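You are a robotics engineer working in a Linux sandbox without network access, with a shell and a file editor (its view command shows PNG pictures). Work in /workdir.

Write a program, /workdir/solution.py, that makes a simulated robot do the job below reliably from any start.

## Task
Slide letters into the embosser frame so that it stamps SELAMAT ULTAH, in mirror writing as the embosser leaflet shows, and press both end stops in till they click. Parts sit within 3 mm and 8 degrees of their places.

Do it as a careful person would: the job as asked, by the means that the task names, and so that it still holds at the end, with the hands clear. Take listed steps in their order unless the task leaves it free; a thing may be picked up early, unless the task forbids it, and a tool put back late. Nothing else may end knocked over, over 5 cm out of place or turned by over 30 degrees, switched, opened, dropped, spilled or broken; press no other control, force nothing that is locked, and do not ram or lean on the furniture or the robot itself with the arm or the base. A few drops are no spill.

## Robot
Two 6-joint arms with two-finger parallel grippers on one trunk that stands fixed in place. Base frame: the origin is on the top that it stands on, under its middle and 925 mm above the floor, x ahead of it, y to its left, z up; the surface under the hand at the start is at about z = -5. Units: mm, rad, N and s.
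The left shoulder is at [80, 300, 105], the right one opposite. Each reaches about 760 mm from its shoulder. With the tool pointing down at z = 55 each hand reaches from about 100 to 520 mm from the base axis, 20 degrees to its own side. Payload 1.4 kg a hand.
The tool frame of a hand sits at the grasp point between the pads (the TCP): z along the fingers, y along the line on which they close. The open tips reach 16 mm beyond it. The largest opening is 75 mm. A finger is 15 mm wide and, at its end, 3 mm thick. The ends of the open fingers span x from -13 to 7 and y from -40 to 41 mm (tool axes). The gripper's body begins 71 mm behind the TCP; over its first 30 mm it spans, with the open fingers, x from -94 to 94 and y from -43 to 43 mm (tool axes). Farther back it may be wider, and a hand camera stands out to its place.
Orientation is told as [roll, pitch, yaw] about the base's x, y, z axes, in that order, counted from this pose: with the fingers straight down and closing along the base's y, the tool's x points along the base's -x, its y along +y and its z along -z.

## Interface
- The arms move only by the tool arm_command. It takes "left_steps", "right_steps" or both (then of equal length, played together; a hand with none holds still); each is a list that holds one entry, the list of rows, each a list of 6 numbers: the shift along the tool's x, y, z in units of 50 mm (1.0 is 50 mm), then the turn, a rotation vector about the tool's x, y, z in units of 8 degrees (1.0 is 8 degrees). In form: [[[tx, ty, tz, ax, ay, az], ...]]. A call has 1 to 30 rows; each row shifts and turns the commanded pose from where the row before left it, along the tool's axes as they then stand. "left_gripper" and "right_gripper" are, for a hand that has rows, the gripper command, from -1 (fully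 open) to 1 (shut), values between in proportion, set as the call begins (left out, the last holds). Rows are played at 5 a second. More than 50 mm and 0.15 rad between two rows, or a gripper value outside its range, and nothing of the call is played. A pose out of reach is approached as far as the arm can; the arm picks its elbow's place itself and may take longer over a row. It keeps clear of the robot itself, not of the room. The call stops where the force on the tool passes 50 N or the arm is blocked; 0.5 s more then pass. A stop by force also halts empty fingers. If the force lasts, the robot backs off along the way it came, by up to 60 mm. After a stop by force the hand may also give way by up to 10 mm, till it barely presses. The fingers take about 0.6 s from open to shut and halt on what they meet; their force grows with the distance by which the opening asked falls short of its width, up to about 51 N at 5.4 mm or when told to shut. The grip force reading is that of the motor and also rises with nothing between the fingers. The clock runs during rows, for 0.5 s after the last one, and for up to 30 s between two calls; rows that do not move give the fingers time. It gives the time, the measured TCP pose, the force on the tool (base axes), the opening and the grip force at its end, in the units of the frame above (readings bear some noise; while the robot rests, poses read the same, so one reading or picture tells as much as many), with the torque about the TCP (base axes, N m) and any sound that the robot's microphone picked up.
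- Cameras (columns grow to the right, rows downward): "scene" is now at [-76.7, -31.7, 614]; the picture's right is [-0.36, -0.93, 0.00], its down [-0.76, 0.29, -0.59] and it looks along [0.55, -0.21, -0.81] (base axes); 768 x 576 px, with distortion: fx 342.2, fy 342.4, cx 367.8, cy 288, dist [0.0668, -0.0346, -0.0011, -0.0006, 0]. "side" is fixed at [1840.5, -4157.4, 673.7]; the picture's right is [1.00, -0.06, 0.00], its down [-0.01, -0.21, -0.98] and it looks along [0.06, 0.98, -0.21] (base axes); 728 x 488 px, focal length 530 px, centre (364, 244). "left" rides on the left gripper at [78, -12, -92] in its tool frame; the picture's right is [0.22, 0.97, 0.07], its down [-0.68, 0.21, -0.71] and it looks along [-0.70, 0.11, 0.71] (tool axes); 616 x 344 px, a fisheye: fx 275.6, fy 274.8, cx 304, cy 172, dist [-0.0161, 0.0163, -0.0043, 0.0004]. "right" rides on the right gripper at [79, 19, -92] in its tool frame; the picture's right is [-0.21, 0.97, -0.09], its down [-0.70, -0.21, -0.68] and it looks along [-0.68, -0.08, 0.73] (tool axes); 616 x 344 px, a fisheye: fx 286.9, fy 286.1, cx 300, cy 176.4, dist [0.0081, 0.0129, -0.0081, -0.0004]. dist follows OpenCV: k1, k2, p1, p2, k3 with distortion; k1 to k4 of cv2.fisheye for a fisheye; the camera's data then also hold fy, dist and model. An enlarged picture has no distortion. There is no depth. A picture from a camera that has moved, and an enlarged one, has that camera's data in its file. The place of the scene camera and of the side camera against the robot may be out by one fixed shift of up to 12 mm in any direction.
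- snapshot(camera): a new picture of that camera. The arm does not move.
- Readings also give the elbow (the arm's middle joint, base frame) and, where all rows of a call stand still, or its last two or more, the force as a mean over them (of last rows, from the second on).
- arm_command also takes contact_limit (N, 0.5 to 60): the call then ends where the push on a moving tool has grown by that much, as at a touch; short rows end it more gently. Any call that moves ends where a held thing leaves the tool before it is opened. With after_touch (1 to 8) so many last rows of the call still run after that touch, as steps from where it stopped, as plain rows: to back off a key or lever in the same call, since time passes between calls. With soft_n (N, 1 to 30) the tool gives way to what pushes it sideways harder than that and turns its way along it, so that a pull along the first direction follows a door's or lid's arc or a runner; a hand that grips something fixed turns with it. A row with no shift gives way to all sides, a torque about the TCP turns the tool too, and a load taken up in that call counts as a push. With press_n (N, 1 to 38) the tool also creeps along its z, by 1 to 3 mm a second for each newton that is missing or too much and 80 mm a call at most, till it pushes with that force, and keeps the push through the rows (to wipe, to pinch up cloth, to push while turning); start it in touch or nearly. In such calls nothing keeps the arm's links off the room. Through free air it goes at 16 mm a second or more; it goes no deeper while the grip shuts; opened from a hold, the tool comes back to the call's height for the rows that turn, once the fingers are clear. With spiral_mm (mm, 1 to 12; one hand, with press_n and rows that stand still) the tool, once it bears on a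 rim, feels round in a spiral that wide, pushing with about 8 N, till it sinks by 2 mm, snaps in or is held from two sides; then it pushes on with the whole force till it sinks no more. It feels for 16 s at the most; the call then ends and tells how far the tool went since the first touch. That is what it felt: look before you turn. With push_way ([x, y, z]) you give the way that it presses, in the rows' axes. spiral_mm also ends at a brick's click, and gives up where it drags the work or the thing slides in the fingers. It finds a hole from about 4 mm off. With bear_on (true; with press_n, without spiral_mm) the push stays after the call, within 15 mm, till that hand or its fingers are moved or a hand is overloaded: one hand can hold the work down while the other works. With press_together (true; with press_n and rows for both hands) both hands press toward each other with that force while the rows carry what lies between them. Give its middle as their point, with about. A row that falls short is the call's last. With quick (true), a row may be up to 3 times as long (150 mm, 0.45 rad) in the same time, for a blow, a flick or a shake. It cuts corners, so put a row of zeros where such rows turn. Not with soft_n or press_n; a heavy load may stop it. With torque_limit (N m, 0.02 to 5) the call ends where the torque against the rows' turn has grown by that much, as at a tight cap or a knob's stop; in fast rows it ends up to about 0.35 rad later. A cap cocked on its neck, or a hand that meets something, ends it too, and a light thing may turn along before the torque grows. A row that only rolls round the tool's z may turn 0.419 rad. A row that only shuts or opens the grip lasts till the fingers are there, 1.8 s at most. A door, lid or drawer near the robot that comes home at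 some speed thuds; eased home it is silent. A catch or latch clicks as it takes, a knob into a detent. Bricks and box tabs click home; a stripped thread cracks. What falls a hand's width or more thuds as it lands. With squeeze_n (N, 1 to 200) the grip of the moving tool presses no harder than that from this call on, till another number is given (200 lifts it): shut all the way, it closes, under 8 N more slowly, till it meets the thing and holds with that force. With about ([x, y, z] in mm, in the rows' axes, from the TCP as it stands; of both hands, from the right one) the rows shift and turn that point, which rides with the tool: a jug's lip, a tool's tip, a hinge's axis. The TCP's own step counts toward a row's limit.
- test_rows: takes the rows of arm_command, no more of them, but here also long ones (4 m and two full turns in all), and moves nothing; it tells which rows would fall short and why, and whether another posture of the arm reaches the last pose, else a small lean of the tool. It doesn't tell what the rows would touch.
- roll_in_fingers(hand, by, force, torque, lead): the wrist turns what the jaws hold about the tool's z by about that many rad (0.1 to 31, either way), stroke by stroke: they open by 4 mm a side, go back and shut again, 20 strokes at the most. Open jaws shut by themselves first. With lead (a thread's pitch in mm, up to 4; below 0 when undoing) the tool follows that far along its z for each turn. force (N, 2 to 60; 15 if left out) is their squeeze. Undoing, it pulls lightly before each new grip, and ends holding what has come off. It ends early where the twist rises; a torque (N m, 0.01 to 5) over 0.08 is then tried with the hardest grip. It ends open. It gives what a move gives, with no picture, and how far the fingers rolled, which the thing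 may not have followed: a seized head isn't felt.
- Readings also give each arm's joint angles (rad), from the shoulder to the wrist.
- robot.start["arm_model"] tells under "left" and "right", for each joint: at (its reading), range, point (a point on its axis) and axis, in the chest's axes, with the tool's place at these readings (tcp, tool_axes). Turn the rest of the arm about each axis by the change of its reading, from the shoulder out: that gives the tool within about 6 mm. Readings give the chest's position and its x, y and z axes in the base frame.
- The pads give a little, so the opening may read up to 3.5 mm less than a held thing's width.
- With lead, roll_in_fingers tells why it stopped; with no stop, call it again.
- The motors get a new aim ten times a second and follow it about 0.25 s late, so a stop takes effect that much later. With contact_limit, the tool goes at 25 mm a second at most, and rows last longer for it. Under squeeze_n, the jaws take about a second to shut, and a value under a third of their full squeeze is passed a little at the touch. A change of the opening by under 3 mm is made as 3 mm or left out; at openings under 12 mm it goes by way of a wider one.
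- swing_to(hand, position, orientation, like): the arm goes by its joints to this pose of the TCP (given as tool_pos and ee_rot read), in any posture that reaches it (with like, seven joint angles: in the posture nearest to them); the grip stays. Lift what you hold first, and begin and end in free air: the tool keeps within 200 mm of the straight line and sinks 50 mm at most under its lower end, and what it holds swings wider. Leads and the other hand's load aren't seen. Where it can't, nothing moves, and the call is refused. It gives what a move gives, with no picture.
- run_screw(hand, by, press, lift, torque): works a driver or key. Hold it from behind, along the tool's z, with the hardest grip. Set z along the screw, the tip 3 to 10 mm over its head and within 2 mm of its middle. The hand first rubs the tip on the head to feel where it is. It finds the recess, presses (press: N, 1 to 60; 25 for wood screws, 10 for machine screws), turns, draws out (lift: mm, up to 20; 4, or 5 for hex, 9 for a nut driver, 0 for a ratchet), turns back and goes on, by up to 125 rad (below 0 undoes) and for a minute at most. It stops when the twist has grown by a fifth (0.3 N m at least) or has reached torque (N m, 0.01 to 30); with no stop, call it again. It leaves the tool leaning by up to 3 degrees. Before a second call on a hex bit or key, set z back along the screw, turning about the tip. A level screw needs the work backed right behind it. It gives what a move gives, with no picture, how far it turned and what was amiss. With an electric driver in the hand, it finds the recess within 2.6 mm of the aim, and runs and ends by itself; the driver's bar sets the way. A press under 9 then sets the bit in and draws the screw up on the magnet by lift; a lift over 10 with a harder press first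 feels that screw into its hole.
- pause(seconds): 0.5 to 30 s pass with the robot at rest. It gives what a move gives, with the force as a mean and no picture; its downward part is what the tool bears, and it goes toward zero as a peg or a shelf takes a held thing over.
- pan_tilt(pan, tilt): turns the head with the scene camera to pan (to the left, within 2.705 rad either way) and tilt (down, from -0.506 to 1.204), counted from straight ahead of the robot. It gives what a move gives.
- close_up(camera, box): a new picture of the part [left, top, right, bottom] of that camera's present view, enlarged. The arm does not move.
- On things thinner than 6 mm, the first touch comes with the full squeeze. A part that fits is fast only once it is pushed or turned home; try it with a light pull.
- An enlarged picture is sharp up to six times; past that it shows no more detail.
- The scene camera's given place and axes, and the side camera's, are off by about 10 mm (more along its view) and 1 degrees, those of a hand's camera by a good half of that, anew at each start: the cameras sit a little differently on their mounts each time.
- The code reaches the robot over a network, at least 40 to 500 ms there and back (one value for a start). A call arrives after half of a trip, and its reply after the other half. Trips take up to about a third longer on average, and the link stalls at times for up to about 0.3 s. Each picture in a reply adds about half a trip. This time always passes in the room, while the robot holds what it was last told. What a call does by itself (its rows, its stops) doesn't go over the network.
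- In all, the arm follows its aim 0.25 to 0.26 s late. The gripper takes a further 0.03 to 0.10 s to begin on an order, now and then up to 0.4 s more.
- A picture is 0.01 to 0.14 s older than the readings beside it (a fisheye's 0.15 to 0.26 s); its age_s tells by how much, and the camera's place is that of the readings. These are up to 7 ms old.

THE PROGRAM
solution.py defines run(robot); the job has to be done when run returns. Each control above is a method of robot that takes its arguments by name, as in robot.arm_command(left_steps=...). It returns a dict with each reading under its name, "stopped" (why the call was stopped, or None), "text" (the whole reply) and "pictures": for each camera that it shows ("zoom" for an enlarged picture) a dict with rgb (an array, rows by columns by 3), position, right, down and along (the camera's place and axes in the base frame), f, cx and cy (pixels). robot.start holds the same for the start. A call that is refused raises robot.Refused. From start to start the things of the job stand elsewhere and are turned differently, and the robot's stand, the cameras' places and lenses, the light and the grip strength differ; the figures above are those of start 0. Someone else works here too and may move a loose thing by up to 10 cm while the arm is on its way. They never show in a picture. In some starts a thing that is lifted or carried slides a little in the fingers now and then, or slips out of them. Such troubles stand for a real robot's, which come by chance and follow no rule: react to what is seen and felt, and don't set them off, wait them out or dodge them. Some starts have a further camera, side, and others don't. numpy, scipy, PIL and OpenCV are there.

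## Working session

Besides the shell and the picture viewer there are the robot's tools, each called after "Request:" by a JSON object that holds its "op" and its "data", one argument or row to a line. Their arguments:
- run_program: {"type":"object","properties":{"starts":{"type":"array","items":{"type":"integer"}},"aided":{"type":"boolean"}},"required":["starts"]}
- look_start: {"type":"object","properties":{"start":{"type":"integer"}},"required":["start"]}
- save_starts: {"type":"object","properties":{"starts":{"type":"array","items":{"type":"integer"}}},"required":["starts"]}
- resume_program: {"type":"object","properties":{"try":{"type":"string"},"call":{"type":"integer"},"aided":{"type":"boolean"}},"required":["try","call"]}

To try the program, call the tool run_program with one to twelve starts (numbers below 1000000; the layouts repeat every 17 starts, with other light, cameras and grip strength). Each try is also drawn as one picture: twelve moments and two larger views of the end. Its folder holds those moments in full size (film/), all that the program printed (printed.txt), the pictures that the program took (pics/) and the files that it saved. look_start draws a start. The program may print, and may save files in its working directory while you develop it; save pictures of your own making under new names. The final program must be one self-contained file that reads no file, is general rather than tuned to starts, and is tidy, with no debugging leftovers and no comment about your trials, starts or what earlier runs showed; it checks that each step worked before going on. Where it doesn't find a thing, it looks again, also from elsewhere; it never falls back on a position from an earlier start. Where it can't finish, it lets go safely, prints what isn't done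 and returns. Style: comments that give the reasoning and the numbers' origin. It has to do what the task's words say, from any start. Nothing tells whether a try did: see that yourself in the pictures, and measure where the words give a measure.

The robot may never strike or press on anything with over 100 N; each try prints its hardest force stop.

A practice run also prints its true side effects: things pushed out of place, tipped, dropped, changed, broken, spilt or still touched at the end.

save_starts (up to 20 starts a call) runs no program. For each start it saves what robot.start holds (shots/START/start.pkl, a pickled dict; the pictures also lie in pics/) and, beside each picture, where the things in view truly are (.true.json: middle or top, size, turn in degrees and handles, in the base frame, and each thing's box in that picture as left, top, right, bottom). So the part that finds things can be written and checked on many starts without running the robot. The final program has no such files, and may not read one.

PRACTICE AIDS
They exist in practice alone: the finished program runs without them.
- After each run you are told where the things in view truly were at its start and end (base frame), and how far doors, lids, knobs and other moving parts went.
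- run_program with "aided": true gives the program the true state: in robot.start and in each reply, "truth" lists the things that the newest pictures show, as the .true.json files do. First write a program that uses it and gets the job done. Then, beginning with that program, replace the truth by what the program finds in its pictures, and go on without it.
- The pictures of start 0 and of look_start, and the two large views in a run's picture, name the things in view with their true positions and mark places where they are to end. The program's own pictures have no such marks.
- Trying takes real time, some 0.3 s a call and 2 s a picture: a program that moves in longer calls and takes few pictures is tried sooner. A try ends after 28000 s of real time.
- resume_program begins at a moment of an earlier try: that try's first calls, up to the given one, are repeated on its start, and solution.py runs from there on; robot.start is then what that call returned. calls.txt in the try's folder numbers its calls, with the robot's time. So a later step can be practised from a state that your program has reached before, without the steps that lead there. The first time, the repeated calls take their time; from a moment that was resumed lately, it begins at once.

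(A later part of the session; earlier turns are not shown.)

```bash
cd /workdir/dev; cat src/p5_parts.py src/p8_set.py
```

```text
# ---------------------------------------------------------------------------------------------
# Finding the loose parts
# ---------------------------------------------------------------------------------------------

class Part:
    def __init__(self, kind, pose, board):
        self.kind, self.pose, self.solid = kind, pose, board.solids[kind]
        self.size = body_of(kind) * board.scale

    @property
    def middle(self):
        return apply(self.pose, [0, 0, self.size[Z] / 2])

    @property
    def upright(self):
        return self.pose[Z, Z] > 0.9

    def turn_over(self):
        self.pose = self.pose @ shift(z=self.size[Z]) @ turn(Y, np.pi)


def resting_poses(kind, board):
    """The ways in which a part can lie on a level face, upright first, each with its middle over
    the origin, and with the yaw after which it looks the same again."""
    solid = board.solids[kind]
    if kind == STOP:
        turns = [(np.eye(4), np.pi), (turn(Y, np.pi / 2), np.pi), (turn(X, np.pi / 2), np.pi)]
    else:
        # On its front or back, a tile rests on the rim of its foot and the top edge of its body.
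        rim, height = ((TILE_FOOT - TILE_BODY) * board.scale)[1:] * [0.5, -1]
        turns = [(np.eye(4), np.pi), (turn(Y, np.pi / 2), 2 * np.pi),
                 (turn(X, np.pi / 2 + np.arctan2(rim, height)), 2 * np.pi), (turn(Y, np.pi), np.pi)]
    poses = []
    for turned, period in turns:
        pose = turned @ shift(z=-body_of(kind)[Z] * board.scale[Z] / 2)
        poses.append((shift(z=-apply(pose, solid.corners)[:, Z].min()) @ pose, period))
    return poses


def spot_parts(picture, board, known, on_table):
    """The places at which a wide picture shows something of a part's size, other than the known
    parts: on the board, and if asked on the table round it."""
    camera, cell, board_colour = picture.camera, 2.0, picture.arm.board_colour
    things = [(board.holder, board.seat)] + [(part.solid, part.pose) for part in known]
    hidden = picture.behind_hand() | picture.cover([(solid, inv(camera) @ pose) for solid, pose in things], 4)
    reach = np.arange(-300, 301, cell)
    points = level_table(camera[X, 3] + reach, camera[Y, 3] + reach, board.top + TILE_BODY[Z] * board.scale[Z] / 2)
    colours, shown = picture.colours(points, hidden)
    rays = points - place_of(camera)
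    beyond = board.beyond_edge(points + rays * (board.top - points[..., 2:]) / rays[..., 2:])
    # The blue field ends 8 mm inside the board's edge.
    odd = ~is_blue(colours, board_colour) & (beyond < -11)
    # Against rim and table a part is a small patch with sharp edges, less warm in colour than they are.
    red, blue = tints(colours, board_colour)
    warmth = cv2.blur((2 * red - blue).astype(np.float32), (2, 2))
    disc = cv2.getStructuringElement(cv2.MORPH_ELLIPSE, (23, 23))
    sharp = cv2.dilate(cv2.morphologyEx(warmth, cv2.MORPH_GRADIENT, np.ones((3, 3))), np.ones((9, 9))) > 0.2
    patch = (cv2.morphologyEx(warmth, cv2.MORPH_BLACKHAT, disc) > 0.13) & sharp | is_teal(colours, board_colour)
    odd |= (patch & (beyond >= -11) & (beyond < (130 if on_table else 25)) & ~is_blue(colours, board_colour)
            & (colours[..., 1] > 0.8 * board_colour[1]) & (apply(inv(board.leaflet), points)[..., Y] < -15)
            & (points[..., X] > picture.arm.base[X] + 50))      # ahead of the arms' base plates
    odd = cv2.morphologyEx((odd & shown).astype(np.float32), cv2.MORPH_OPEN, np.ones((3, 3)))
    # Flatter than 30 degrees, a view tells too little of where a thing is.
    density = cv2.GaussianBlur(odd, (0, 0), 8 / cell) * (unit(rays)[..., Z] < -0.5)
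    places = []
    while density.max() > 0.45:
        places.append(points[np.unravel_index(density.argmax(), density.shape)])
        density[length(points - places[-1]) < 26] = 0
    return places


def edge_maps(picture, shrink, hidden):
    """For each of twelve directions, how surely an edge runs across it near each pixel of the
    picture made smaller. What is hidden counts as half sure."""
    small = cv2.resize(picture.root, None, fx=shrink, fy=shrink, interpolation=cv2.INTER_AREA)
    along_x, along_y = (cv2.Sobel(small, cv2.CV_32F, *order) / 8 for order in ((1, 0), (0, 1)))
    whole = np.sqrt((along_x ** 2 + along_y ** 2).sum(2)) + 1e-6
    hidden = cv2.resize(hidden, small.shape[1::-1], interpolation=cv2.INTER_NEAREST)
    maps = []
    for angle in np.arange(12) * np.pi / 12:
        slope = length(along_x * np.cos(angle) + along_y * np.sin(angle))
        sure = slope ** 2 / (slope ** 2 + SURE_SLOPE ** 2) * (slope / whole) ** 10
        maps.append(cv2.GaussianBlur(np.where(hidden, 0.3, sure).astype(np.float32), (0, 0), 0.6))
    return maps


def likely_poses(picture, board, kind, place, hidden):
    """The few resting poses near a place whose edges match the picture best."""
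    view = inv(picture.camera)
    # At 1.5 pixels a mm, steps of 10 degrees leave no edge more than two pixels off.
    shrink = min(1.0, 1.5 * apply(view, place)[Z] / picture.focal)
    maps = [np.pad(each, 30, constant_values=0.3) for each in edge_maps(picture, shrink, hidden)]
    half, span = TILE_BODY[Z] * board.scale[Z] / 2, np.arange(-22, 23)
    found = []
    for number, (rest, period) in enumerate(resting_poses(kind, board)):
        for yaw in np.arange(0, period - 0.01, 10 * DEG):
            edges = Edges(picture, board.solids[kind], view @ shift(*place) @ shift(z=-half) @ turn(Z, yaw) @ rest)
            ways = (np.arctan2(edges.normals[:, 1], edges.normals[:, 0]) / np.pi * 12).round().astype(int) % 12
            corners = ((edges.pixels + 0.5) * shrink).astype(int) + 30 + span[0]
            score = sum((maps[way][v:v + len(span), u:u + len(span)] for way, (u, v) in zip(ways, corners)),
                        np.zeros((len(span), len(span)))) / (len(ways) + 10)
            v, u = np.unravel_index(score.argmax(), score.shape)
            middle = picture.pixels(apply(view, place)) + span[[u, v]] / shrink
            floor = board.floor(picture.on_level(middle, board.top + half))
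            x, y, _ = picture.on_level(middle, floor + half)
            found.append((score.max(), number, shift(x, y, floor) @ turn(Z, yaw) @ rest))
    found.sort(key=lambda each: -each[0])
    upright = next(each for each in found if each[1] == 0)
    return [upright[2]] + [each[2] for each in found[:4] if each is not upright]


def fit_resting(picture, solid, pose, hidden, reach):
    """As fit, for a part that rests on something level, in base axes."""
    camera = picture.camera
    fitted, share = fit(picture, solid, inv(camera) @ pose, hidden, [3, 3, 2.5, 0.005, 0.005, 0.15], reach,
                        inv(camera) @ shift(*place_of(pose)))
    return camera @ fitted, share


def read_letter(picture, board, pose, hidden):
    """Which letter an upright tile bears, the pose with that letter's way up, and how well it matches."""
    view = inv(picture.camera)
    across = np.linspace(-9, 9, 37) * board.scale[X]
    face = picture.pixels(apply(view @ pose, level_table(across, across, TILE_BODY[Z] * board.scale[Z])))
    shown = picture.inside(face) & (read(hidden, face) == 0)
    # Green parts the brown strokes from the cream face even where gloss makes them pale.
    green = read(picture.rgb, face)[..., 1][shown]
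    if shown.mean() < 0.6:
        return BLANK, pose, 0.0
    dark = -np.log(np.clip(green, *np.percentile(green, [15, 75])) + 4)
    found = []
    for letter, quarters in itertools.product(STROKES, range(4)):
        turned = pose @ turn(Z, quarters * np.pi / 2)
        strokes = read(picture.cover([(board.solids[letter], view @ turned)], 0, only=DARK), face)[shown]
        match = unit(strokes - strokes.mean()) @ unit(dark - dark.mean())
        found.append((letter, turned, match))
    return max(found, key=lambda each: each[2])


def identify(picture, board, place):
    """The part that a close-up shows near a place, or None."""
    hidden = picture.behind_hand()
    near = np.arange(-10.0, 11)
    colours, shown = picture.colours(level_table(near, near, 0.0) + place, hidden)
    kind = STOP if (is_teal(colours, picture.arm.board_colour) & shown).sum() > 0.3 * shown.sum() else BLANK
    fits = [fit_resting(picture, board.solids[kind], pose, hidden, 1.5)
            for pose in likely_poses(picture, board, kind, place, hidden)]
    if kind == BLANK:
        letter, pose, match = read_letter(picture, board, fits[0][0], hidden)
        if match > 0.35:
            pose, share = fit_resting(picture, board.solids[letter], pose, hidden, 1.5)
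            again, _, match = read_letter(picture, board, pose, hidden)
            if again == letter and match > 0.68 and share > 0.4:
                return Part(letter, pose, board)
    # The sides of a stop are nearly alike, and one that is still on the board has hardly tumbled.
    favour = 0.1 * (board.beyond_edge(place) < 0)
    pose, share = max(fits, key=lambda each: each[1] + favour * max(each[0][Z, Z], 0))
    part = Part(kind, pose, board)
    # A few edges of anything would fit a plain block, so all of it has to be in view, and in its colour.
    whole = picture.inside(picture.pixels(apply(inv(picture.camera) @ pose, part.solid.corners))).all()
    colours, shown = picture.colours(level_table(near, near, 0.0) * 0.7 + part.middle, hidden)
    cream = (colours[..., 0] > 0.5 * picture.arm.board_colour[0]) & ~is_blue(colours, picture.arm.board_colour)
    if share > 0.55 and whole and (kind == STOP or not part.upright and (cream & shown).mean() > 0.55):
        return part
    return None


def still_lying(picture, board, part):
    """A lying part as a close-up shows it, if it is still as it was. The flat view from a tilted
    hand will do for that, but often not to tell on which side the part lies."""
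    view = inv(picture.camera)
    pose, share = locate(picture, part.solid, view @ part.pose, picture.behind_hand(), [3, 3, 2, 0.005, 0.005, 0.1],
                         view @ shift(*part.middle))
    return Part(part.kind, picture.camera @ pose, board) if share > 0.6 else None


def find_fallen(pictures, board, known):
    """A part that lies on or against the frame, or None. It may be turned any way, so only its
    middle is found: the place that wide pictures from all sides show neither pink nor blue, though
    nothing known is there."""
    half_x, half_y = HOLDER_HALF + 15
    points = apply(board.frame, np.stack(np.meshgrid(np.arange(-half_x, half_x, 2), np.arange(-half_y, half_y, 2),
                                                     np.arange(10, FILLED_TOP + 14, 2)), -1) * board.scale)
    points = points.reshape(len(points), -1, 3)
    things = [(blocks_solid(board.scale), board.seat), *board.set_parts] + [(part.solid, part.pose) for part in known]
    votes, views = np.zeros((2, *points.shape[:2]))
    for picture in pictures:
        view, board_colour = inv(picture.camera), picture.arm.board_colour
        per_mm = picture.focal / length(place_of(view @ board.frame))
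        # A letter's strokes may look pink too, but are thin.
        pink = cv2.morphologyEx(is_pink(picture.rgb, board_colour, 0).astype(np.uint8), cv2.MORPH_OPEN, np.ones((7, 7)))
        new = 1.0 - picture.cover([(solid, view @ pose) for solid, pose in things], per_mm)
        shown = 1.0 - picture.behind_hand()
        vote = np.where(pink | is_blue(picture.rgb, board_colour), -1, new) * shown
        pixels = picture.pixels(apply(view, points))
        for total, image in ((votes, vote), (views, shown)):
            total += read(cv2.GaussianBlur(image, (0, 0), 6 * per_mm), pixels) * picture.inside(pixels)
    score = votes / (views + 0.5) * (views > 1.7)
    # A part scores 0.5 or more where all of it shows, the bare frame about 0.
    if score.max() < 0.2:
        return None
    x, y, z = apply(inv(board.frame), points[np.unravel_index(score.argmax(), score.shape)])
    return Part(FALLEN, board.frame @ shift(x, y, z - FALLEN_BODY[Z] * board.scale[Z] / 2), board)


# ---------------------------------------------------------------------------------------------
# Setting the parts in the frame
# ---------------------------------------------------------------------------------------------

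# Leaning like this, a part dips its near left corner about 3 mm into the pocket before its
# underside meets the far rim or a lip.
LEAN = turn(Y, -7 * DEG) @ turn(X, 10 * DEG)
STOP_FLOAT = 1.8                # until it clicks, an end stop rests this high on its catch
PRESS_GAP = 12.0                # both fingertips still stand on an end stop


class Slot:
    """A part's way along a channel, from the pocket to its home, as poses in the frame's axes."""

    def __init__(self, board, row, number, kind):
        self.kind, self.solid = kind, board.solids[kind]
        self.pocket = board.in_channel(row, ROW_START[row] + POCKET[X] / 2)
        self.home = self.pocket if kind == STOP else board.in_channel(row, ROW_END[row] - TILE_BODY[X] * (number + 0.5))
        self.way = (self.home - self.pocket)[X, 3]
        self.short = self.way       # how much of that way the part still has to go
        self.entered = False        # whether the part may be in the channel

    @property
    def now(self):
        return self.home @ shift(-self.short)


class Setter:
    """Puts parts into the frame. The frame has 2 mm of play in its seat and each posture bends an
    arm differently, so it is sighted anew for each step."""

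    def __init__(self, arms):
        self.arms, self.filled = arms, []
        self.board = self.bench = None

    @property
    def steps_left(self):
        steps = [(row, number, kind) for row, word in enumerate(ROWS) for number, kind in enumerate((*word, STOP))]
        return steps[len(self.filled):]

    @property
    def depth(self):
        return CHANNEL_DEPTH * self.board.scale[Z]

    @property
    def clicked(self):
        return any(arm.heard_click for arm in self.arms)

    def get_bearings(self):
        """Finds the board, the frame and the loose parts, and calibrates the arms on them."""
        if self.bench:
            self.bench.park()
        for raised in (0, 25, 50):
            try:
                self.board = Board([picture for arm in self.arms for picture in survey(arm, raised)], self.arms, self.filled)
                break
            except Trouble as trouble:
                print(f"Looking again: {trouble}.")
        else:
            raise Impasse("the embosser frame isn't to be found in its seat on the board")
        self.bench = Bench(self.board, self.arms)
        self.bench.search()

    def withdraw(self):
        """Puts down whatever is held and takes the hands clear."""
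        for _ in range(3 if self.bench else 0):
            try:
                if self.bench.carried or not all(arm.command_known for arm in self.arms):
                    self.bench.recover()
                self.bench.park()
                return
            except Trouble as trouble:
                print(f"On withdrawing: {trouble}.")

    # Looking

    def find_in_channel(self, picture, frame, slot):
        """How far short of its home a part stands on the channel's floor; None if it isn't seen there."""
        view = inv(picture.camera) @ frame @ slot.now
        upper = slot.solid.above(self.depth + 1).among([(other.solid, inv(slot.now) @ other.home) for other in self.filled
                                                        if length(place_of(other.home - slot.now)) < 60])
        (pose, share), (_, on_rim) = (locate(picture, upper, view @ shift(z=z), picture.behind_hand(),
                                             [3, 1, 1, 0.02, 0.02, 0.05]) for z in (0, self.depth))
        # The way to the part's top is seen far better than its distance, which the floor gives.
        top = np.array([0, 0, body_of(slot.kind)[Z] * self.board.scale[Z]])
        eye, seen = place_of(inv(view)), apply(inv(view) @ pose, top)
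        x, y, _ = eye + (seen - eye) * (top - eye)[Z] / (seen - eye)[Z]
        square = length(to_step(inv(view) @ pose)[3:]) < 7 * DEG and share > 0.57
        within = abs(y) < 2 and -4 < slot.short - x < slot.way + 4
        # A plain end stop has too few edges to show its height; its click will tell that.
        down = slot.kind == STOP or (seen - top)[Z] < 0.6 * self.depth and share > on_rim - 0.1
        return slot.short - x if square and within and down else None

    def sight_held(self, plan):
        """The frame's pose, and the grip as it is now: a part may slide in the fingers."""
        picture = plan.arm.look(*HELD_VIEW)
        grip = self.bench.in_hand(picture, plan) if plan.arm.holding else None
        if grip is None:
            raise Trouble(f"the {plan.part.kind} isn't in the fingers as it was grasped")
        frame = self.board.find_frame(picture, plan.part.solid, picture.tool @ inv(grip))
        if frame is None:
            raise Trouble("the frame isn't seen in its place")
        return frame, grip

    def sight_part(self, arm, slot):
        """Notes where a part stands in its channel, and returns the frame's pose. It is looked for
        where it should be, from three sides, and then all along its way."""
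        expected, frame_seen = slot.short, False
        for again, slot.short in enumerate([expected] * 3 + list(np.arange(slot.way, -8, -15))):
            if again in (1, 2):
                self.bench.step_aside(arm)
            picture = arm.look_at(apply(self.board.frame @ slot.now, [0, 0, 10]), 150)
            frame = self.board.find_frame(picture, slot.solid, self.board.frame @ slot.now)
            short = None if frame is None else self.find_in_channel(picture, frame, slot)
            if short is not None:
                slot.short = short
                self.bench.forget(Part(slot.kind, frame @ slot.now, self.board))
                return frame
            frame_seen |= frame is not None
        slot.short, slot.entered = expected, self.clicked or not frame_seen
        raise Trouble(f"the {slot.kind} isn't seen standing in the channel")

    # Handling

    def drop_in(self, plan, slot):
        """Stands the held part in a pocket. The arm can't hit half a millimetre, so the part is
        dipped in leaning, drawn into the pocket's near left corner, and righted as it goes down."""
        arm, depth, pocket = plan.arm, self.depth, slot.pocket
        # It comes down 4 mm to the left, clear of the letter beside an end stop's pocket.
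        above = pocket @ shift(-4, 4, depth + 7) @ LEAN
        self.bench.travel(arm, arm.joints_for(shift(z=16) @ self.board.frame @ above @ plan.grip))
        frame, grip = self.sight_held(plan)
        slot.entered, slot.short = True, slot.way

        def tool(x, y, z, lean=np.eye(4), force=(0, 0, 0)):
            return arm.pressing(frame @ pocket @ shift(x, y, z) @ lean @ grip, frame[:3, :3] @ force)

        def held():
            return inv(frame @ pocket) @ arm.tool @ inv(grip)

        for _ in range(6):
            arm.move(frame @ above @ grip, speed=50)
            frame, grip = self.sight_held(plan)
            # Its middle is about level with the rim at the touch; 3 mm more make sure of that.
            arm.move(tool(4, 4, depth + 6, LEAN), tool(4, 4, depth - 3, LEAN), speed=30, free=False)
            touch = held()[Z, 3]
            # The whole board slides from about 5 N on, so the sideways pushes stay well under that.
            arm.move(tool(-1, 2, touch, LEAN, (-1.5, -0.5, -0.3)), tool(-1, 0, touch, LEAN, (-1, -1.5, -0.3)),
                     tool(-1, 0, touch - 3.5, force=(-0.7, -0.7, -0.3)), tool(0, 0, 0, force=(-0.3, -0.3, -3.5)),
                     speed=30, rest=2, free=False)
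            seen = self.board.find_frame(arm.look(*HELD_VIEW), slot.solid, arm.tool @ inv(grip))
            frame = frame if seen is None else seen
            # Under this push its height reads 0.6 mm low, give or take 0.8.
            halfway = (depth + (STOP_FLOAT if slot.kind == STOP else 0)) / 2 - 0.6
            if held()[Z, 3] < halfway and abs(held()[Y, 3]) < 2.5 or self.clicked:
                # Fingertips that reach into the pocket would wedge in it as they open.
                tips = apply(inv(frame @ pocket) @ arm.tool, fingers_solid(arm.gap).corners)[:, Z].min()
                if tips < depth + 1.5:
                    arm.rise(depth + 2.5 - tips)
                self.bench.release()
                return
            # In case it is in after all, its foot is drawn from under the lips before it is lifted.
            pulled = arm.pressing(arm.tool, -frame[:3, X])
            arm.move(pulled, shift(z=depth + 3 - held()[Z, 3]) @ pulled, speed=30, free=False)
        raise Trouble(f"the {slot.kind} doesn't go into the pocket")

    def slide(self, slot):
        """Pushes a tile home with the shut fingertips. Held in the fingers it would wedge under
        the lips, as the soft wrist gives way."""
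        behind = slot.home @ shift(-TILE_BODY[X] * self.board.scale[X] / 2, 0, self.depth + 4)

        def tool(short, up=0.0):
            return frame @ behind @ shift(-short, 0, up) @ pusher

        for _ in range(4):
            frame = self.board.frame
            arm, pusher = self.bench.planner.pusher(frame @ behind @ shift(-slot.short - 8), frame @ behind)
            self.bench.travel(arm, arm.joints_for(tool(slot.short + 8, HOVER)))
            arm.set_gap(0)
            frame = self.sight_part(arm, slot)
            arm.move(tool(slot.short + 8, HOVER / 2), rest=0, free=False)
            arm.settle(tool(slot.short + 7), 3.0, 1.5)
            # In stages, so that a tile that sticks is noticed before the board is dragged along.
            for goal in np.linspace(slot.short, 0, int(abs(slot.short) / 25) + 2)[1:]:
                arm.move(tool(goal), speed=60, rest=0, free=False)
                slot.short = min(slot.short, -(inv(frame @ behind) @ arm.tool @ inv(pusher))[X, 3])
                if slot.short > goal + 8:
                    break
            arm.move(arm.pressing(tool(slot.short), 1.5 * frame[:3, X]), speed=30, free=False)
            arm.move(tool(slot.short + 6), tool(slot.short + 10, HOVER), speed=60, free=False)
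            self.sight_part(arm, slot)
            if slot.short < 1.3:
                return
        raise Trouble(f"the {slot.kind} sticks {slot.short:.0f} mm short of its place")

    def press(self, slot):
        """Presses the end stop that stands in its pocket home with the fingertips, till it clicks.
        Pressed off its middle it tilts and sticks, so the fingers are spread, and move on between tries."""
        top = apply(slot.home, [0, 0, STOP_BODY[Z] * self.board.scale[Z]])
        arm, presser = self.bench.planner.presser(apply(self.board.frame, top))
        for aside in (0, 2, -2):
            self.bench.travel(arm, arm.joints_for(shift(z=HOVER) @ presser))
            arm.set_gap(PRESS_GAP)
            tool = self.sight_part(arm, slot) @ inv(self.board.frame) @ presser @ shift(aside)
            arm.settle(shift(z=5) @ tool, 1.5, 2.0)
            arm.move(shift(z=-1) @ tool, speed=30, free=False)
            touch = arm.tool
            # Push fits take up to about 25 N; the robot stops at 50. An easy one clicks as it is dropped in.
            for force in (14, 26, 38):
                arm.move(arm.pressing(touch, [0, 0, -force]), speed=50, rest=2, free=False)
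                if self.clicked:
                    break
            arm.move(touch, shift(z=HOVER) @ touch, speed=60, free=False)
            if self.clicked:
                return
        # Upside down it looks the same but doesn't catch, so it has to come out and be turned over.
        lower = (FALLEN_BODY - STOP_BODY)[Z] * self.board.scale[Z] / 2
        part = Part(FALLEN, self.board.frame @ slot.now @ shift(z=-lower), self.board)
        part.turn_over()
        self.bench.note(part)
        slot.entered = False
        raise Trouble("the end stop doesn't click this way up")

    def fill(self, slot):
        """Brings a part home, taking up after each trouble from where things then stand."""
        self.bench.planner.failed.clear()
        for attempt in range(12):
            try:
                if attempt:
                    slot.entered &= not (self.bench.carried and self.bench.carried.arm.holding)
                    self.bench.recover()
                if attempt in (5, 9):
                    self.get_bearings()
                if not slot.entered:
                    if attempt:
                        # A part that has got lost may lie in the way.
                        self.bench.search([kind for _, _, kind in self.steps_left])
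                    pocket = self.board.frame @ slot.pocket
                    plan = self.bench.fetch(slot.kind, [pocket, pocket @ LEAN])
                    for arm in self.arms:
                        arm.heard_click = False
                    self.drop_in(plan, slot)
                if slot.kind == STOP:
                    self.press(slot)
                else:
                    self.slide(slot)
                self.filled.append(slot)
                return
            except Trouble as trouble:
                print(f"Trying again: {trouble}.")
        raise Impasse(f"the {slot.kind} can't be set")


def run(robot):
    setter = Setter([Arm(robot, name) for name in ("right", "left")])
    try:
        setter.get_bearings()
        for step in setter.steps_left:
            setter.fill(Slot(setter.board, *step))
    except (Trouble, Impasse) as trouble:
        print(f"Giving up: {trouble}.")
    setter.withdraw()
    missing = [f"{kind} of {ROWS[row]}" for row, _, kind in setter.steps_left]
    print("Not done: " + ", ".join(missing) if missing else "All letters are set and both end stops have clicked.")
```

```bash
cd /workdir/dev; cat src/p3_arm.py src/p6_plan.py
```

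```text
# ---------------------------------------------------------------------------------------------
# The arms
# ---------------------------------------------------------------------------------------------

# Link sizes from the robot's arm_model. Joints are counted here as: heading of the arm's plane,
# shoulder, elbow, wrist pitch, wrist swing out of that plane, roll; alike for both arms.
SHOULDER_OUT, SHOULDER_Z = 20.0, 105.0
UPPER_ARM, FOREARM, FOREARM_CRANK, WRIST_LINK = 264.0, 252.2, 0.2404, 74.1
WRIST_TO_TCP = np.array([44.0, 0.0, 166.2])
# Its ranges, less the 5 degrees that the robot keeps from their ends and 2 more for the
# friction allowance. The elbow also stays 0.25 rad short of straight.
JOINT_LOW = np.array([-1.9, -1.41, 0.49, -1.41, -1.41, -1.94])
JOINT_HIGH = np.array([1.9, 1.94, 2.93, 1.425, 1.41, 1.94])
# A link comes to rest about this far short of its command, from either side. Part of that is
# play in the gears, which the motors' readings don't show. Both are measured with a hand camera.
DEAD_BAND = np.array([0.0075, 0.011, 0.008, 0.007, 0.009, 0.009])
PLAY = np.array([0.003, 0.0013, 0.0008, 0.0013, 0.0015, 0.0013])
# N mm for each rad by which a joint trails its command, from the force readings against that lag.
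# Sideways, the fingertips thus give about 5 mm for each newton.
STIFFNESS = np.repeat([80e3, 10e3], 3)
FULL_GAP, FULL_SQUEEZE = 75.0, 200
ROW_SHIFT, ROW_TURN, MAX_ROWS = 50.0, 8 * DEG, 30       # arm_command's units and limit


class Trouble(Exception):
    """A step didn't come out as it should."""


class Impasse(Exception):
    """The job can't be finished."""


class Arm:
    """One arm with its gripper and camera. Poses are true ones, as far as they are calibrated."""

    def __init__(self, robot, name):
        self.robot, self.name = robot, name
        start = robot.start
        self.base = np.r_[start["arm_model"][name]["point"][0][:2], SHOULDER_Z]
        self.errors = np.zeros(12)      # of the six joints' zeros, the base's place, and three joints' sag
        self.dead_band, self.bias = DEAD_BAND.copy(), np.zeros(6)
        self.lens, self.board_colour, self.heard_click = start["pictures"][name], None, False
        self.joints = self._reading(start)
        self._take(start)
        camera = shift(*self.lens["position"])
        axes = np.array([self.lens[key] for key in ("right", "down", "along")]).T
        camera[:3, :3] = Rotation.from_matrix(axes).as_matrix()
        self.mount = self.given_mount = inv(self.read_pose(self.joints)) @ camera
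        self.mount_share = 0.0      # of the fingers' edges that agree with the mount
        self.command, self.command_known = self.joints, False

    def _reading(self, reply):
        pose = shift(*reply[self.name + "_tool_pos"])
        pose[:3, :3] = Rotation.from_euler("xyz", reply[self.name + "_ee_rot"]).as_matrix()
        return self.solve(pose @ FINGERS_DOWN)

    def _take(self, reply):
        reading = self._reading(reply)
        self.joints = np.clip(self.joints, reading - PLAY, reading + PLAY)
        self.gap, self.reply = reply[self.name + "_finger_gap"], reply
        self.heard_click |= any(line.startswith("heard") and ("snap" in line or "click" in line)
                                for line in reply["text"].splitlines())

    def _call(self, control, **arguments):
        try:
            return getattr(self.robot, control)(**arguments)
        except self.robot.Refused as refusal:
            raise Trouble(f"{control} was refused ({refusal})") from refusal

    # Kinematics

    def read_pose(self, joints):
        """The tool's pose as the robot reckons it."""
        heading, shoulder, elbow, pitch, swing, roll = np.moveaxis(joints, -1, 0)
        return (shift(*self.base) @ turn(Z, heading) @ shift(SHOULDER_OUT) @ turn(Y, shoulder)
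                @ shift(z=UPPER_ARM) @ turn(Y, elbow - FOREARM_CRANK) @ shift(z=FOREARM)
                @ turn(Y, pitch + FOREARM_CRANK) @ shift(z=WRIST_LINK) @ turn(X, swing) @ turn(Z, roll)
                @ shift(*WRIST_TO_TCP))

    def solve(self, pose):
        """The inverse of read_pose, with the elbow up. Out of reach, the elbow comes out straight."""
        x, y, z = np.moveaxis(apply(pose, -WRIST_TO_TCP) - self.base, -1, 0)
        heading = np.arctan2(y, x)
        axes = turn(Z, -heading) @ pose
        swing = -np.arcsin(np.clip(axes[..., Y, Z], -1, 1))
        lean = np.arctan2(axes[..., X, Z], axes[..., Z, Z]) % (2 * np.pi)
        out = np.hypot(x, y) - SHOULDER_OUT - WRIST_LINK * np.sin(lean)
        up = z - WRIST_LINK * np.cos(lean)
        bend = np.arccos(np.clip((out ** 2 + up ** 2 - UPPER_ARM ** 2 - FOREARM ** 2)
                                 / (2 * UPPER_ARM * FOREARM), -1, 1))
        shoulder = np.arctan2(out, up) - np.arctan2(FOREARM * np.sin(bend), UPPER_ARM + FOREARM * np.cos(bend))
        elbow = bend + FOREARM_CRANK
        roll = yaw_of(turn(X, -swing) @ turn(Y, -lean) @ axes)
        return np.stack([heading, shoulder, elbow, lean - shoulder - elbow, swing, roll], -1)

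    def _bent(self, joints, errors):
        """How far the joints truly stand from their readings. Shoulder, elbow and wrist sag with
        the lever of what they carry, here in metres."""
        _, shoulder, elbow, pitch, _, _ = np.moveaxis(joints, -1, 0)
        hand = 0.13 * np.sin(shoulder + elbow + pitch)
        forearm = FOREARM / 1000 * (np.sin(shoulder + elbow - FOREARM_CRANK) - 1)
        upper_arm = UPPER_ARM / 1000 * np.sin(shoulder)
        bent = np.zeros_like(joints) + errors[:6]
        bent[..., 1:4] += errors[9:] * np.stack([upper_arm + forearm + hand, forearm + hand, hand], -1)
        return bent

    def true_pose(self, joints, errors=None):
        errors = self.errors if errors is None else errors
        return shift(*errors[6:9]) @ self.read_pose(joints + self._bent(joints, errors))

    def joints_for(self, pose):
        true = self.solve(shift(*-self.errors[6:9]) @ pose)
        joints = true - self._bent(true - self._bent(true, self.errors), self.errors)
        joints[..., 2] = np.where(true[..., 2] < JOINT_LOW[2], np.minimum(true, joints)[..., 2], joints[..., 2])
        return joints

    def leeway(self, pose):
        """How far the joint nearest to its end is from it at this pose; below 0 it is out of reach."""
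        joints = self.joints_for(pose)
        return np.minimum(joints - JOINT_LOW, JOINT_HIGH - joints).min(-1)

    @property
    def tool(self):
        return self.true_pose(self.joints)

    def pressing(self, pose, force):
        """The pose to aim at for the fingertips to stay at this one and push with a force (N, base axes)."""
        joints = self.joints_for(pose)
        tips = apply(self.true_pose(joints + 1e-4 * np.eye(7, 6)), FINGERTIPS)
        return self.true_pose(joints + (tips[:6] - tips[6]) / 1e-4 @ force / STIFFNESS)

    # Motion

    def _play(self, commands, **options):
        """Commands these joint values, one a row. Raises Trouble if the robot doesn't follow."""
        poses = self.read_pose(np.array([self.command, *commands]))
        units = np.repeat([ROW_SHIFT, ROW_TURN], 3)
        rows = []
        for before, after in zip(poses, poses[1:]):
            for left in range(int(length((to_step(inv(before) @ after) / units).reshape(2, 3)).max()) + 1, 0, -1):
                step = to_step(inv(before) @ after) / left
                rows.append((step / units).tolist())
                before = before @ from_step(step)
        for first in range(0, len(rows), MAX_ROWS):
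            self._take(self._call("arm_command", **{self.name + "_steps": [rows[first:first + MAX_ROWS]]}, **options))
            if self.reply["stopped"] or "out of reach" in self.reply["text"]:
                self.command, self.command_known = self.joints, False
                raise Trouble(f"the {self.name} arm stopped: {self.reply['stopped'] or 'out of reach'}")
        self.command = commands[-1]

    def follow(self, path, rest=1, free=True, **options):
        """Takes the joints through a path, each commanded ahead by its dead band so that it
        arrives. Rows of rest let it settle, as a picture is up to 0.26 s old. How a move through
        free air ends is used to aim the next one better."""
        ahead = np.clip(np.diff([self.joints, *path], axis=0) / 0.001, -1, 1)
        commands = list(np.array(path) + ahead * self.dead_band + self.bias)
        # The play is taken up from the side on which each joint was last.
        for joints in path:
            self.joints = np.where(np.abs(joints - path[-1]) > 0.01, joints, self.joints)
        self._play(commands + commands[-1:] * rest, **options)
        if free:
            short = np.clip(path[-1] - self.joints, -0.008, 0.008)
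            self.bias = np.clip(self.bias + 0.25 * short, -0.03, 0.03)
            self.dead_band = np.clip(self.dead_band + 0.08 * short * ahead[-1], 0.3 * DEAD_BAND, 2.5 * DEAD_BAND)

    def move(self, *poses, speed=100.0, **options):
        """Moves the tool in straight lines through these poses, at speed mm/s."""
        path = []
        for before, after in zip((self.tool, *poses), poses):
            step = to_step(inv(before) @ after)
            count = int(max(length(step[:3]), 100 * length(step[3:])) / (speed / 5)) + 1
            path += [self.joints_for(before @ from_step(step * (k + 1) / count)) for k in range(count)]
        self.follow(list(np.clip(path, JOINT_LOW, JOINT_HIGH)), **options)

    def settle(self, pose, across, height):
        """Moves to a pose, and again until the fingertips are within these tolerances (mm) of it:
        the joints stick and slip, so that each move ends a millimetre or two off."""
        bias = self.bias
        for again in range(8):
            self.move(pose)
            off = apply(self.tool, FINGERTIPS) - apply(pose, FINGERTIPS)
            if length(off[:2]) < across and abs(off[Z]) < height:
                return
            if again > 1 and length(off) > 5:
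                self.bias = bias
                raise Trouble(f"the {self.name} hand is held {length(off):.0f} mm off its aim")

    def find_command(self):
        """Rows count from the commanded pose, which no reading tells at the start or after a stop.
        A swing to where the tool already is sets it."""
        if not self.command_known:
            self.command, self.command_known, self.bias = self.joints, True, np.zeros(6)
            self._take(self._call(
                "swing_to", hand=self.name, position=self.reply[self.name + "_tool_pos"],
                orientation=self.reply[self.name + "_ee_rot"], like=self.reply[self.name + "_joint angles"]))

    def set_gap(self, gap, squeeze=FULL_SQUEEZE):
        if abs(gap - self.gap) > 3:
            order = float(np.clip(1 - 2 * gap / FULL_GAP, -1, 1))
            self._play([self.command], squeeze_n=squeeze, **{self.name + "_gripper": order})

    def let_go(self, gap):
        """Opens the fingers, having eased any push. Where they halt on something they might wedge
        in it and lift it, so they are shut again before they try a little higher."""
        start = self.tool
        for height in (0, 2, 4, 6, 8):
            self.move(shift(z=height) @ start, free=False)
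            self.set_gap(gap)
            if self.gap >= gap - 3:
                return
            self.set_gap(0)
        raise Trouble(f"the {self.name} fingers don't open")

    def rise(self, by):
        self.move(shift(z=by) @ self.tool, speed=60, free=False)

    @property
    def holding(self):
        return self.gap > 8 and self.reply[self.name + "_grasp_force"] > 10

    # The camera

    def look(self, point, spread):
        """A picture of about spread rad to each side of a point given in tool axes."""
        ray = unit(apply(inv(self.mount), point))
        middle = unit(ray[:2]) * np.arccos(ray[Z]) * self.lens["f"] + [self.lens["cx"], self.lens["cy"]]
        size = np.array(self.lens["rgb"].shape[1::-1])
        # The enlargement is square whatever the box, so a low box will do, also at the view's rim.
        half = np.array([spread * self.lens["f"], 8])
        middle = np.clip(middle, half, size - half)
        reply = self._call("close_up", camera=self.name, box=np.r_[middle - half, middle + half].round(1).tolist())
        return Picture(reply["pictures"]["zoom"], self)

    def look_at(self, point, width):
        """A picture about width mm across, of a point given in base axes."""
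        distance = length(point - place_of(self.tool @ self.mount))
        return self.look(apply(inv(self.tool), point), np.arctan(width / 2 / distance))

    def look_around(self):
        """A wide picture of what lies under the camera and the fingers."""
        return self.look(place_of(self.mount) + [-25, 0, 100], 0.72)

    def calibrate_mount(self):
        """The camera sits some millimetres from its given place, and up to 3 cm along its view. Its
        picture of the wide open fingers tells where; that is tried until one has fitted well."""
        if self.mount_share > 0.85 or self.gap < FULL_GAP - 5:
            return
        # Toward their roots the fingers differ from the model.
        picture, fingers = self.look([0, 0, -10], 0.6), fingers_solid(self.gap).above(-48)
        for along in range(-30, 31, 6):
            guess = shift(z=along) @ inv(self.given_mount)
            pose, share = locate(picture, fingers, guess, None, [5, 5, 1.5, 0.004, 0.004, 0.004], shift(*place_of(guess)))
            if share > self.mount_share:
                self.mount, self.mount_share = inv(pose), share


# ---------------------------------------------------------------------------------------------
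# Planning
#
# A grip is the tool's pose in a part's axes. To go into the frame a part is held across the
# channel, with the fingertips just above the lips. Where no arm can take a part that way and
# also reach the frame, it is first put down elsewhere, turned as needed, or stood up.
# ---------------------------------------------------------------------------------------------

HOVER = 25.0                    # a grasp begins and ends this far above the part, where the camera sees all of it
GRIP_HEIGHT = 11.0              # of the fingertips on an upright part, nominal: 4 mm above the channel's lips
OPENING_MARGIN = 11.0           # the fingers open this much wider than a part
# The hand is a cone of about 45 degrees round its fingertips, which limits its tilt.
MAX_TILT = 35 * DEG

# tool is the pose at which the part is grasped; release is where to put it down, if not in the frame.
Plan = namedtuple("Plan", "cost part arm tool grip release", defaults=[None] * 5)


def hand_points(gap):
    """Points on the hand's outside in tool axes, and the extra margin that each should keep."""
    lines = []
    for side in (-1, 1):
        tip, middle, root = ([np.array([x, side * (gap / 2 + outer), z]) for x in (back, front)]
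                             for z, back, front, _, outer in FINGER)
< truncated lines 283-305 >
...s and the fingers' lowest corner at this height above the floor."""
    # Toward a tile's letter, the fingers keep off the rims of its foot when it lies on its side.
    aim = np.array([0, 0, part.size[Z] * (0.5 if part.kind == STOP else 0.65)])
    tips = np.array([(x, 0, FINGER[0][0]) for x in FINGER[0][1:3]])
    grips = []
    for closing, tilt in itertools.product(closings, tilts):
        up = unit(part.pose[Z, :3] - (part.pose[Z, :3] @ closing) * closing)
        grip = np.eye(4)
        grip[:3, :3] = np.stack([np.cross(closing, -up), closing, -up], 1)
        grip = grip @ turn(Y, -tilt)
        grip[:3, 3] = aim - apply(grip, PAD_MIDDLE)
        grip[:3, 3] += up * (height + (part.solid.corners @ up).min() - (apply(grip, tips) @ up).min())
        grips.append(grip)
    return np.array(grips)


class Planner:
    def __init__(self, board, arms, loose):
        self.board, self.arms, self.loose = board, arms, loose
        self.failed = []        # plans that didn't work out

    def obstacles(self, arm, without):
        board, world = self.board, np.eye(4)
        (frame_x, frame_y), (holder_x, holder_y) = FRAME_HALF * board.scale[X], HOLDER_HALF * board.scale[X]
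        boxes = [box(world, (-2000, 2000), (-2000, 2000), (-500, board.table)),
                 box(board.middle, (-board.half[X], board.half[X]), (-board.half[Y], board.half[Y]), (-100, 0)),
                 box(board.seat, (-holder_x, holder_x), (-holder_y, holder_y), (-100, HOLDER_TOP * board.scale[Z])),
                 box(board.frame, (-frame_x, frame_x), (-frame_y, frame_y), (-100, FRAME_TOP * board.scale[Z])),
                 box(board.leaflet, (-330, 330), (0, 300), (-50, 330)),
                 box(world, (-100, 65), (-65, 65), (-100, 700))]        # the scene camera's post
        for other in self.arms:
            base = shift(*(other.base + other.errors[6:9])[:2])
            boxes.append(box(base, (-100, 40), (-110, 110), (-100, 20)))
            # The other arm is parked, with its hand in front of its base; the robot keeps 25 mm off it.
            boxes.append(box(base, (-100, 50), (-50, 50), (-100, 150)) if other is arm
                         else box(base, (-200, 270), (-90, 90), (80, 600)))
            # Bottles and boxes may stand beyond the board's ends, outside the arms' own lanes.
            side = np.sign(other.base[Y])
            end = max(side * board.middle[Y, 3] + board.half[X] + 75, 380)
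            boxes.append(box(world, (-2000, 2000), (side * end, side * 2000), (-100, 400)))
        for solid, pose in board.set_parts + [(part.solid, part.pose) for part in self.loose if part is not without]:
            boxes.append(box(pose, *zip(solid.corners.min(0), solid.corners.max(0))))
        return boxes

    def distance(self, arm, points, without=None):
        """From points to the nearest obstacle."""
        return np.min([(np.abs((points - place_of(pose)) @ pose[:3, :3]) - half).max(-1)
                       for pose, half in self.obstacles(arm, without)], 0)

    def clearance(self, arm, tools, gap, without=None):
        points, margins = hand_points(gap)
        return (self.distance(arm, apply(tools, points), without) - margins).min(-1)

    def cost(self, arm, tools, gap, without=None, lifted=False):
        """How awkward it is to come down to these tool poses; infinite where it can't be done."""
        hovers = shift(z=HOVER) @ tools
        leeway = np.minimum(arm.leeway(tools), arm.leeway(hovers))
        clear = np.zeros(leeway.shape)
        clear[leeway > 0] = self.clearance(arm, (hovers if lifted else tools)[leeway > 0], gap, without)
        cost = 10 * np.maximum(0.2 - leeway, 0) + 0.5 * np.maximum(5 - clear, 0)
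        return np.where((leeway > 0) & (clear > 1), cost, np.inf)

    def frame_grips(self, part, places):
        """For each arm, the grips on an upright part with which it reaches these poses in the frame:
        as they are at the grasp, as they count at the frame, and their costs."""
        tilts = np.arange(-8, 29, 4) * DEG
        grips = grips_for(part, [np.eye(3)[Y], -np.eye(3)[Y]], tilts, GRIP_HEIGHT * self.board.scale[Z])
        # At 12 degrees the wrist is right above the part, so a push doesn't bend it aside; with
        # less, the camera has a steeper view of the frame.
        tilt_cost = np.tile(((tilts - 4 * DEG) / (16 * DEG)) ** 2, 2)
        for arm in self.arms:
            tools = np.array(places)[:, None] @ grips
            costs = self.cost(arm, tools, part.size[Y], lifted=True).max(0)
            # The joints need some leeway to press, and the gripper's body has to clear the set letters.
            good = (costs < 1.0) & (tools[..., Z, Z] < -np.cos(32 * DEG)).all(0)
            for yaw in (0, np.pi) if part.kind in SAME_HALF_TURNED else (0,):
                yield arm, turn(Z, yaw) @ grips[good], grips[good], (costs + tilt_cost)[good]

    def direct(self, part, places):
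        """The best way to take a part straight to these poses in the frame."""
        best = Plan(np.inf)
        for arm, at_grasp, grips, costs in self.frame_grips(part, places) if part.upright and part.kind != FALLEN else ():
            tools = part.pose @ at_grasp
            costs = costs + self.cost(arm, tools, part.size[Y] + OPENING_MARGIN, part) + self.reluctance(arm, tools)
            if costs.min(initial=np.inf) < best.cost:
                best = Plan(costs.min(), part, arm, tools[costs.argmin()], grips[costs.argmin()])
        return best

    def reluctance(self, arm, tools):
        """A cost for grasps like those that have failed, and a small one for leaving the arm's
        present posture, so that equal plans don't take turns."""
        hovers = arm.joints_for(shift(z=HOVER) @ tools)
        failures = sum(np.abs(hovers - arm.joints_for(shift(z=HOVER) @ plan.tool)).max(-1) < 0.25
                       for plan in self.failed if plan.arm is arm)
        return 3 * failures + 0.7 * np.minimum(np.abs(hovers - arm.joints).max(-1) / 0.3, 1)

    def free_spots(self, part):
        """Some places on the board with room round them, the nearer to the robot's midline the better."""
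        board = self.board
        x, y = grid(*(np.arange(45 - half, half - 45, 10) for half in board.half))
        spots = apply(board.middle, np.stack([x, y, 0 * x], 1))
        room = (np.abs(apply(inv(board.seat), spots)[:, :2]) - HOLDER_HALF * board.scale[X]).max(1)
        for other in self.loose:
            if other is not part:
                room = np.minimum(room, length(spots - place_of(other.pose)) - 15)
        merit = np.minimum(room, 45) - 0.12 * length(spots[:, :2] - [300, 0]) - 100 * (room < 24)
        chosen = []
        for _ in range(10):
            chosen.append(spots[merit.argmax()])
            merit[length(spots - chosen[-1]) < 45] = -np.inf
        return np.array(chosen)

    @staticmethod
    def loose_grips(part, tilts):
        """Grips on any two opposite faces of a part that stand about upright."""
        closings = [way for way in (*np.eye(3), *-np.eye(3)) if abs(part.pose[Z, :3] @ way) < 0.35]
        return grips_for(part, closings, tilts, part.size[Z] / 2 if part.upright or part.kind == FALLEN else 6.0)

    def raising_grips(self, part):
        """The grips with which a lying part can be stood up: tilted as far as can be toward its top."""
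        grips = self.loose_grips(part, [-MAX_TILT, MAX_TILT])
        return grips[(np.abs(grips[:, Z, Y]) < 0.5) & (grips[:, Z, Z] < -part.pose[Z, Z] - 0.1)]

    def indirect(self, part, places):
        """The best way to put a part down so that it is a step nearer to going into the frame."""
        spots = shift(*self.free_spots(part).T)[:, None] @ turn(Z, np.arange(0, 360, 20) * DEG)
        spots = spots.reshape(-1, 4, 4)
        standing = Part(part.kind, np.eye(4), self.board)
        gap = part.size.max() + OPENING_MARGIN

        def resting(turned):
            middle = apply(turned, [0, 0, part.size[Z] / 2])
            return spots @ shift(*-middle[:2], -apply(turned, part.solid.corners)[:, Z].min()) @ turned

        def next_cost(poses, choices):
            costs = [(extra + self.cost(arm, poses[:, None] @ grips, gap, part)).min(1, initial=np.inf)
                     for arm, grips, _, extra in choices]
            # Where no next step is in reach, coming nearer to the middle is a step too.
            return np.minimum(np.min(costs, 0), 8 + length(place_of(poses)[:, :2] - [300, 0]) / 50)

        to_frame = next_cost(spots, self.frame_grips(standing, places))
        grips = self.loose_grips(part, np.linspace(-MAX_TILT, MAX_TILT, 11))
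        if part.kind == FALLEN:
            # It is grasped as low as the frame allows, and across the channels if possible: closing
            # along them, the fingers could push its foot under the lips.
            options = [(shift(z=up * part.pose[Z, Z]) @ grips[(np.abs(grips[:, X, Y]) > 0.5) == along],
                        lambda _: resting(inv(self.board.frame) @ part.pose), 0.1 * to_frame + 0.7 * up + 2 * along)
                       for up in (-3, 0, 3, 6) for along in (False, True)]
        elif part.upright:
            options = [(grips, lambda _: spots, to_frame)]
        else:
            def raised(grip):
                # Tilted as far the other way, the hand leaves it within 35 degrees of upright,
                # from where it falls onto its foot; one that was upside down falls onto its side.
                tilt = np.arctan2(grip[Z, X], -grip[Z, Z])
                return resting(grip @ turn(Y, np.clip(tilt, -MAX_TILT, MAX_TILT) - tilt) @ inv(grip))

            lying, raising = resting(part.pose), self.raising_grips(part)
            options = [(raising, raised, to_frame),
                       (grips, lambda _: lying, 14 + next_cost(lying, [(arm, raising, None, 0) for arm in self.arms]))]
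        best = Plan(np.inf)
        for arm, (grips, releases_for, later) in itertools.product(self.arms, options):
            tools = part.pose @ grips
            gaps = [width_in(part, grip) + OPENING_MARGIN for grip in grips]
            picks = np.array([self.cost(arm, tool[None], opening, part)[0] for tool, opening in zip(tools, gaps)])
            picks += self.reluctance(arm, tools) + 4 * (1 + tools[:, Z, Z]) + np.abs(grips[:, Z, Y])
            for k in np.argsort(picks)[:12]:
                if picks[k] + later.min() < best.cost:
                    releases = releases_for(grips[k])
                    costs = picks[k] + self.cost(arm, releases @ grips[k], gaps[k], part) + later
                    if costs.min() < best.cost:
                        best = Plan(costs.min(), part, arm, tools[k], grips[k], releases[costs.argmin()])
        return best

    def pusher(self, start, end):
        """The arm, and the tool's pose from the point of touch, for the shut fingers to push along
        the x of two poses from one to the other. Only their tips may touch, as a tile that is
        pushed high up tips and jams."""
        yaws, leans, rolls = grid(np.arange(0, 360, 30) * DEG, np.arange(0, 29, 4) * DEG, np.arange(-8, 25, 8) * DEG)
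        tools = turn(X, rolls) @ turn(Y, -leans) @ turn(Z, yaws) @ FINGERS_DOWN
        tips, shanks = (apply(tools, [(x, y, z) for x in (back, front) for y in (-outer, outer)])
                        for z, back, front, _, outer in FINGER[:2])
        lead = tips[..., X].max(1)
        touching = tips[..., X] > lead[:, None] - 0.5
        touch = (tips * touching[..., None]).sum(1) / touching.sum(1)[:, None]
        lowest = tips[..., Z].min(1)
        tools = shift(-lead, -touch[:, Y], -lowest) @ tools
        good = (shanks[..., X].max(1) < lead - 0.8) & (tools[:, Z, Z] < -np.cos(30 * DEG))
        costs = 0.3 * (touch[:, Z] - lowest) + 5 * (1 + tools[:, Z, Z])
        return self.handiest(np.array([start, end])[:, None] @ tools[good], tools[good], costs[good])

    def presser(self, point):
        """The arm, and the tool's pose, for the fingertips to press down on a point as flat as can be."""
        yaws, tilts = grid(np.arange(0, 360, 30) * DEG, np.arange(0, 29, 4) * DEG)
        tip, back, front = FINGER[0][:3]
        # Tilted, they touch with their front edges.
        touch = np.where(tilts > 0, front - 1, (back + front) / 2)
        tools = shift(*point) @ turn(Z, yaws) @ FINGERS_DOWN @ turn(Y, -tilts) @ shift(-touch, 0, -tip)
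        return self.handiest(tools[None], tools, tilts / (6 * DEG))

    def handiest(self, tools, choices, own_costs):
        """The arm and the choice for which a column of tool poses is easiest to get to."""
        costs = np.array([self.cost(arm, tools, 0, lifted=True).max(0) + own_costs
                          + 0.3 * np.abs(arm.joints_for(tools[0]) - arm.joints).max(1)
                          + length(place_of(arm.tool - tools[0])) / 300 for arm in self.arms])
        which, best = np.unravel_index(costs.argmin(), costs.shape)
        if np.isinf(costs.min()):
            raise Trouble("no arm reaches that part of the frame")
        return self.arms[which], choices[best]

    def route(self, arm, goal):
        """A path for the joints to a goal, with the hand and what it holds above the filled frame."""
        board = self.board
        # A held part hangs up to 12 mm under the fingertips; 14 mm more allow for the arm's lag.
        height = board.top + FILLED_TOP * board.scale[Z] + 26
        points = hand_points(arm.gap)[0]
        share = np.linspace(0, 1, 25)[:, None]
        routes = []
        # Folding the arm on the way keeps the hand off the leaflet; stretching it, off the robot.
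        for fold in (0, 0.15, -0.15, 0.3, -0.3, 0.5):
            path = arm.joints + share * (goal - arm.joints) + 4 * share * (1 - share) * fold * np.array([0, -1, 1.3, -0.3, 0, 0])
            for _ in range(4):
                # Leaning the shoulder back lifts the hand without taking any joint nearer to its end.
                tools = arm.true_pose(path)
                low = np.maximum(height - apply(tools, points)[..., Z].min(1), 0)
                path[:, 1] -= low / np.maximum(length(place_of(tools) - arm.base), 150)
            path = np.clip(path, JOINT_LOW, JOINT_HIGH)
            routes.append((min(self.clearance(arm, arm.true_pose(path[2:-2]), arm.gap).min(), 12), path))
            if routes[-1][0] >= 12:
                break
        path = np.vstack([arm.joints, max(routes, key=lambda each: each[0])[1], goal])
        # Rows of at most 30 mm and 0.12 rad, shorter at both ends so that the soft arm doesn't overshoot.
        tools = arm.true_pose(path)
        steps = np.array([to_step(step) for step in inv(tools[:-1]) @ tools[1:]])
        rows = np.r_[0, np.cumsum(np.maximum(length(steps[:, :3]) / 30, length(steps[:, 3:]) / 0.12)
                                  * np.r_[2, np.ones(len(steps) - 2), 2] + 1e-6)]
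        marks = np.linspace(0, rows[-1], int(rows[-1]) + 2)[1:]
        return list(np.stack([np.interp(marks, rows, joint) for joint in path.T], 1))
```

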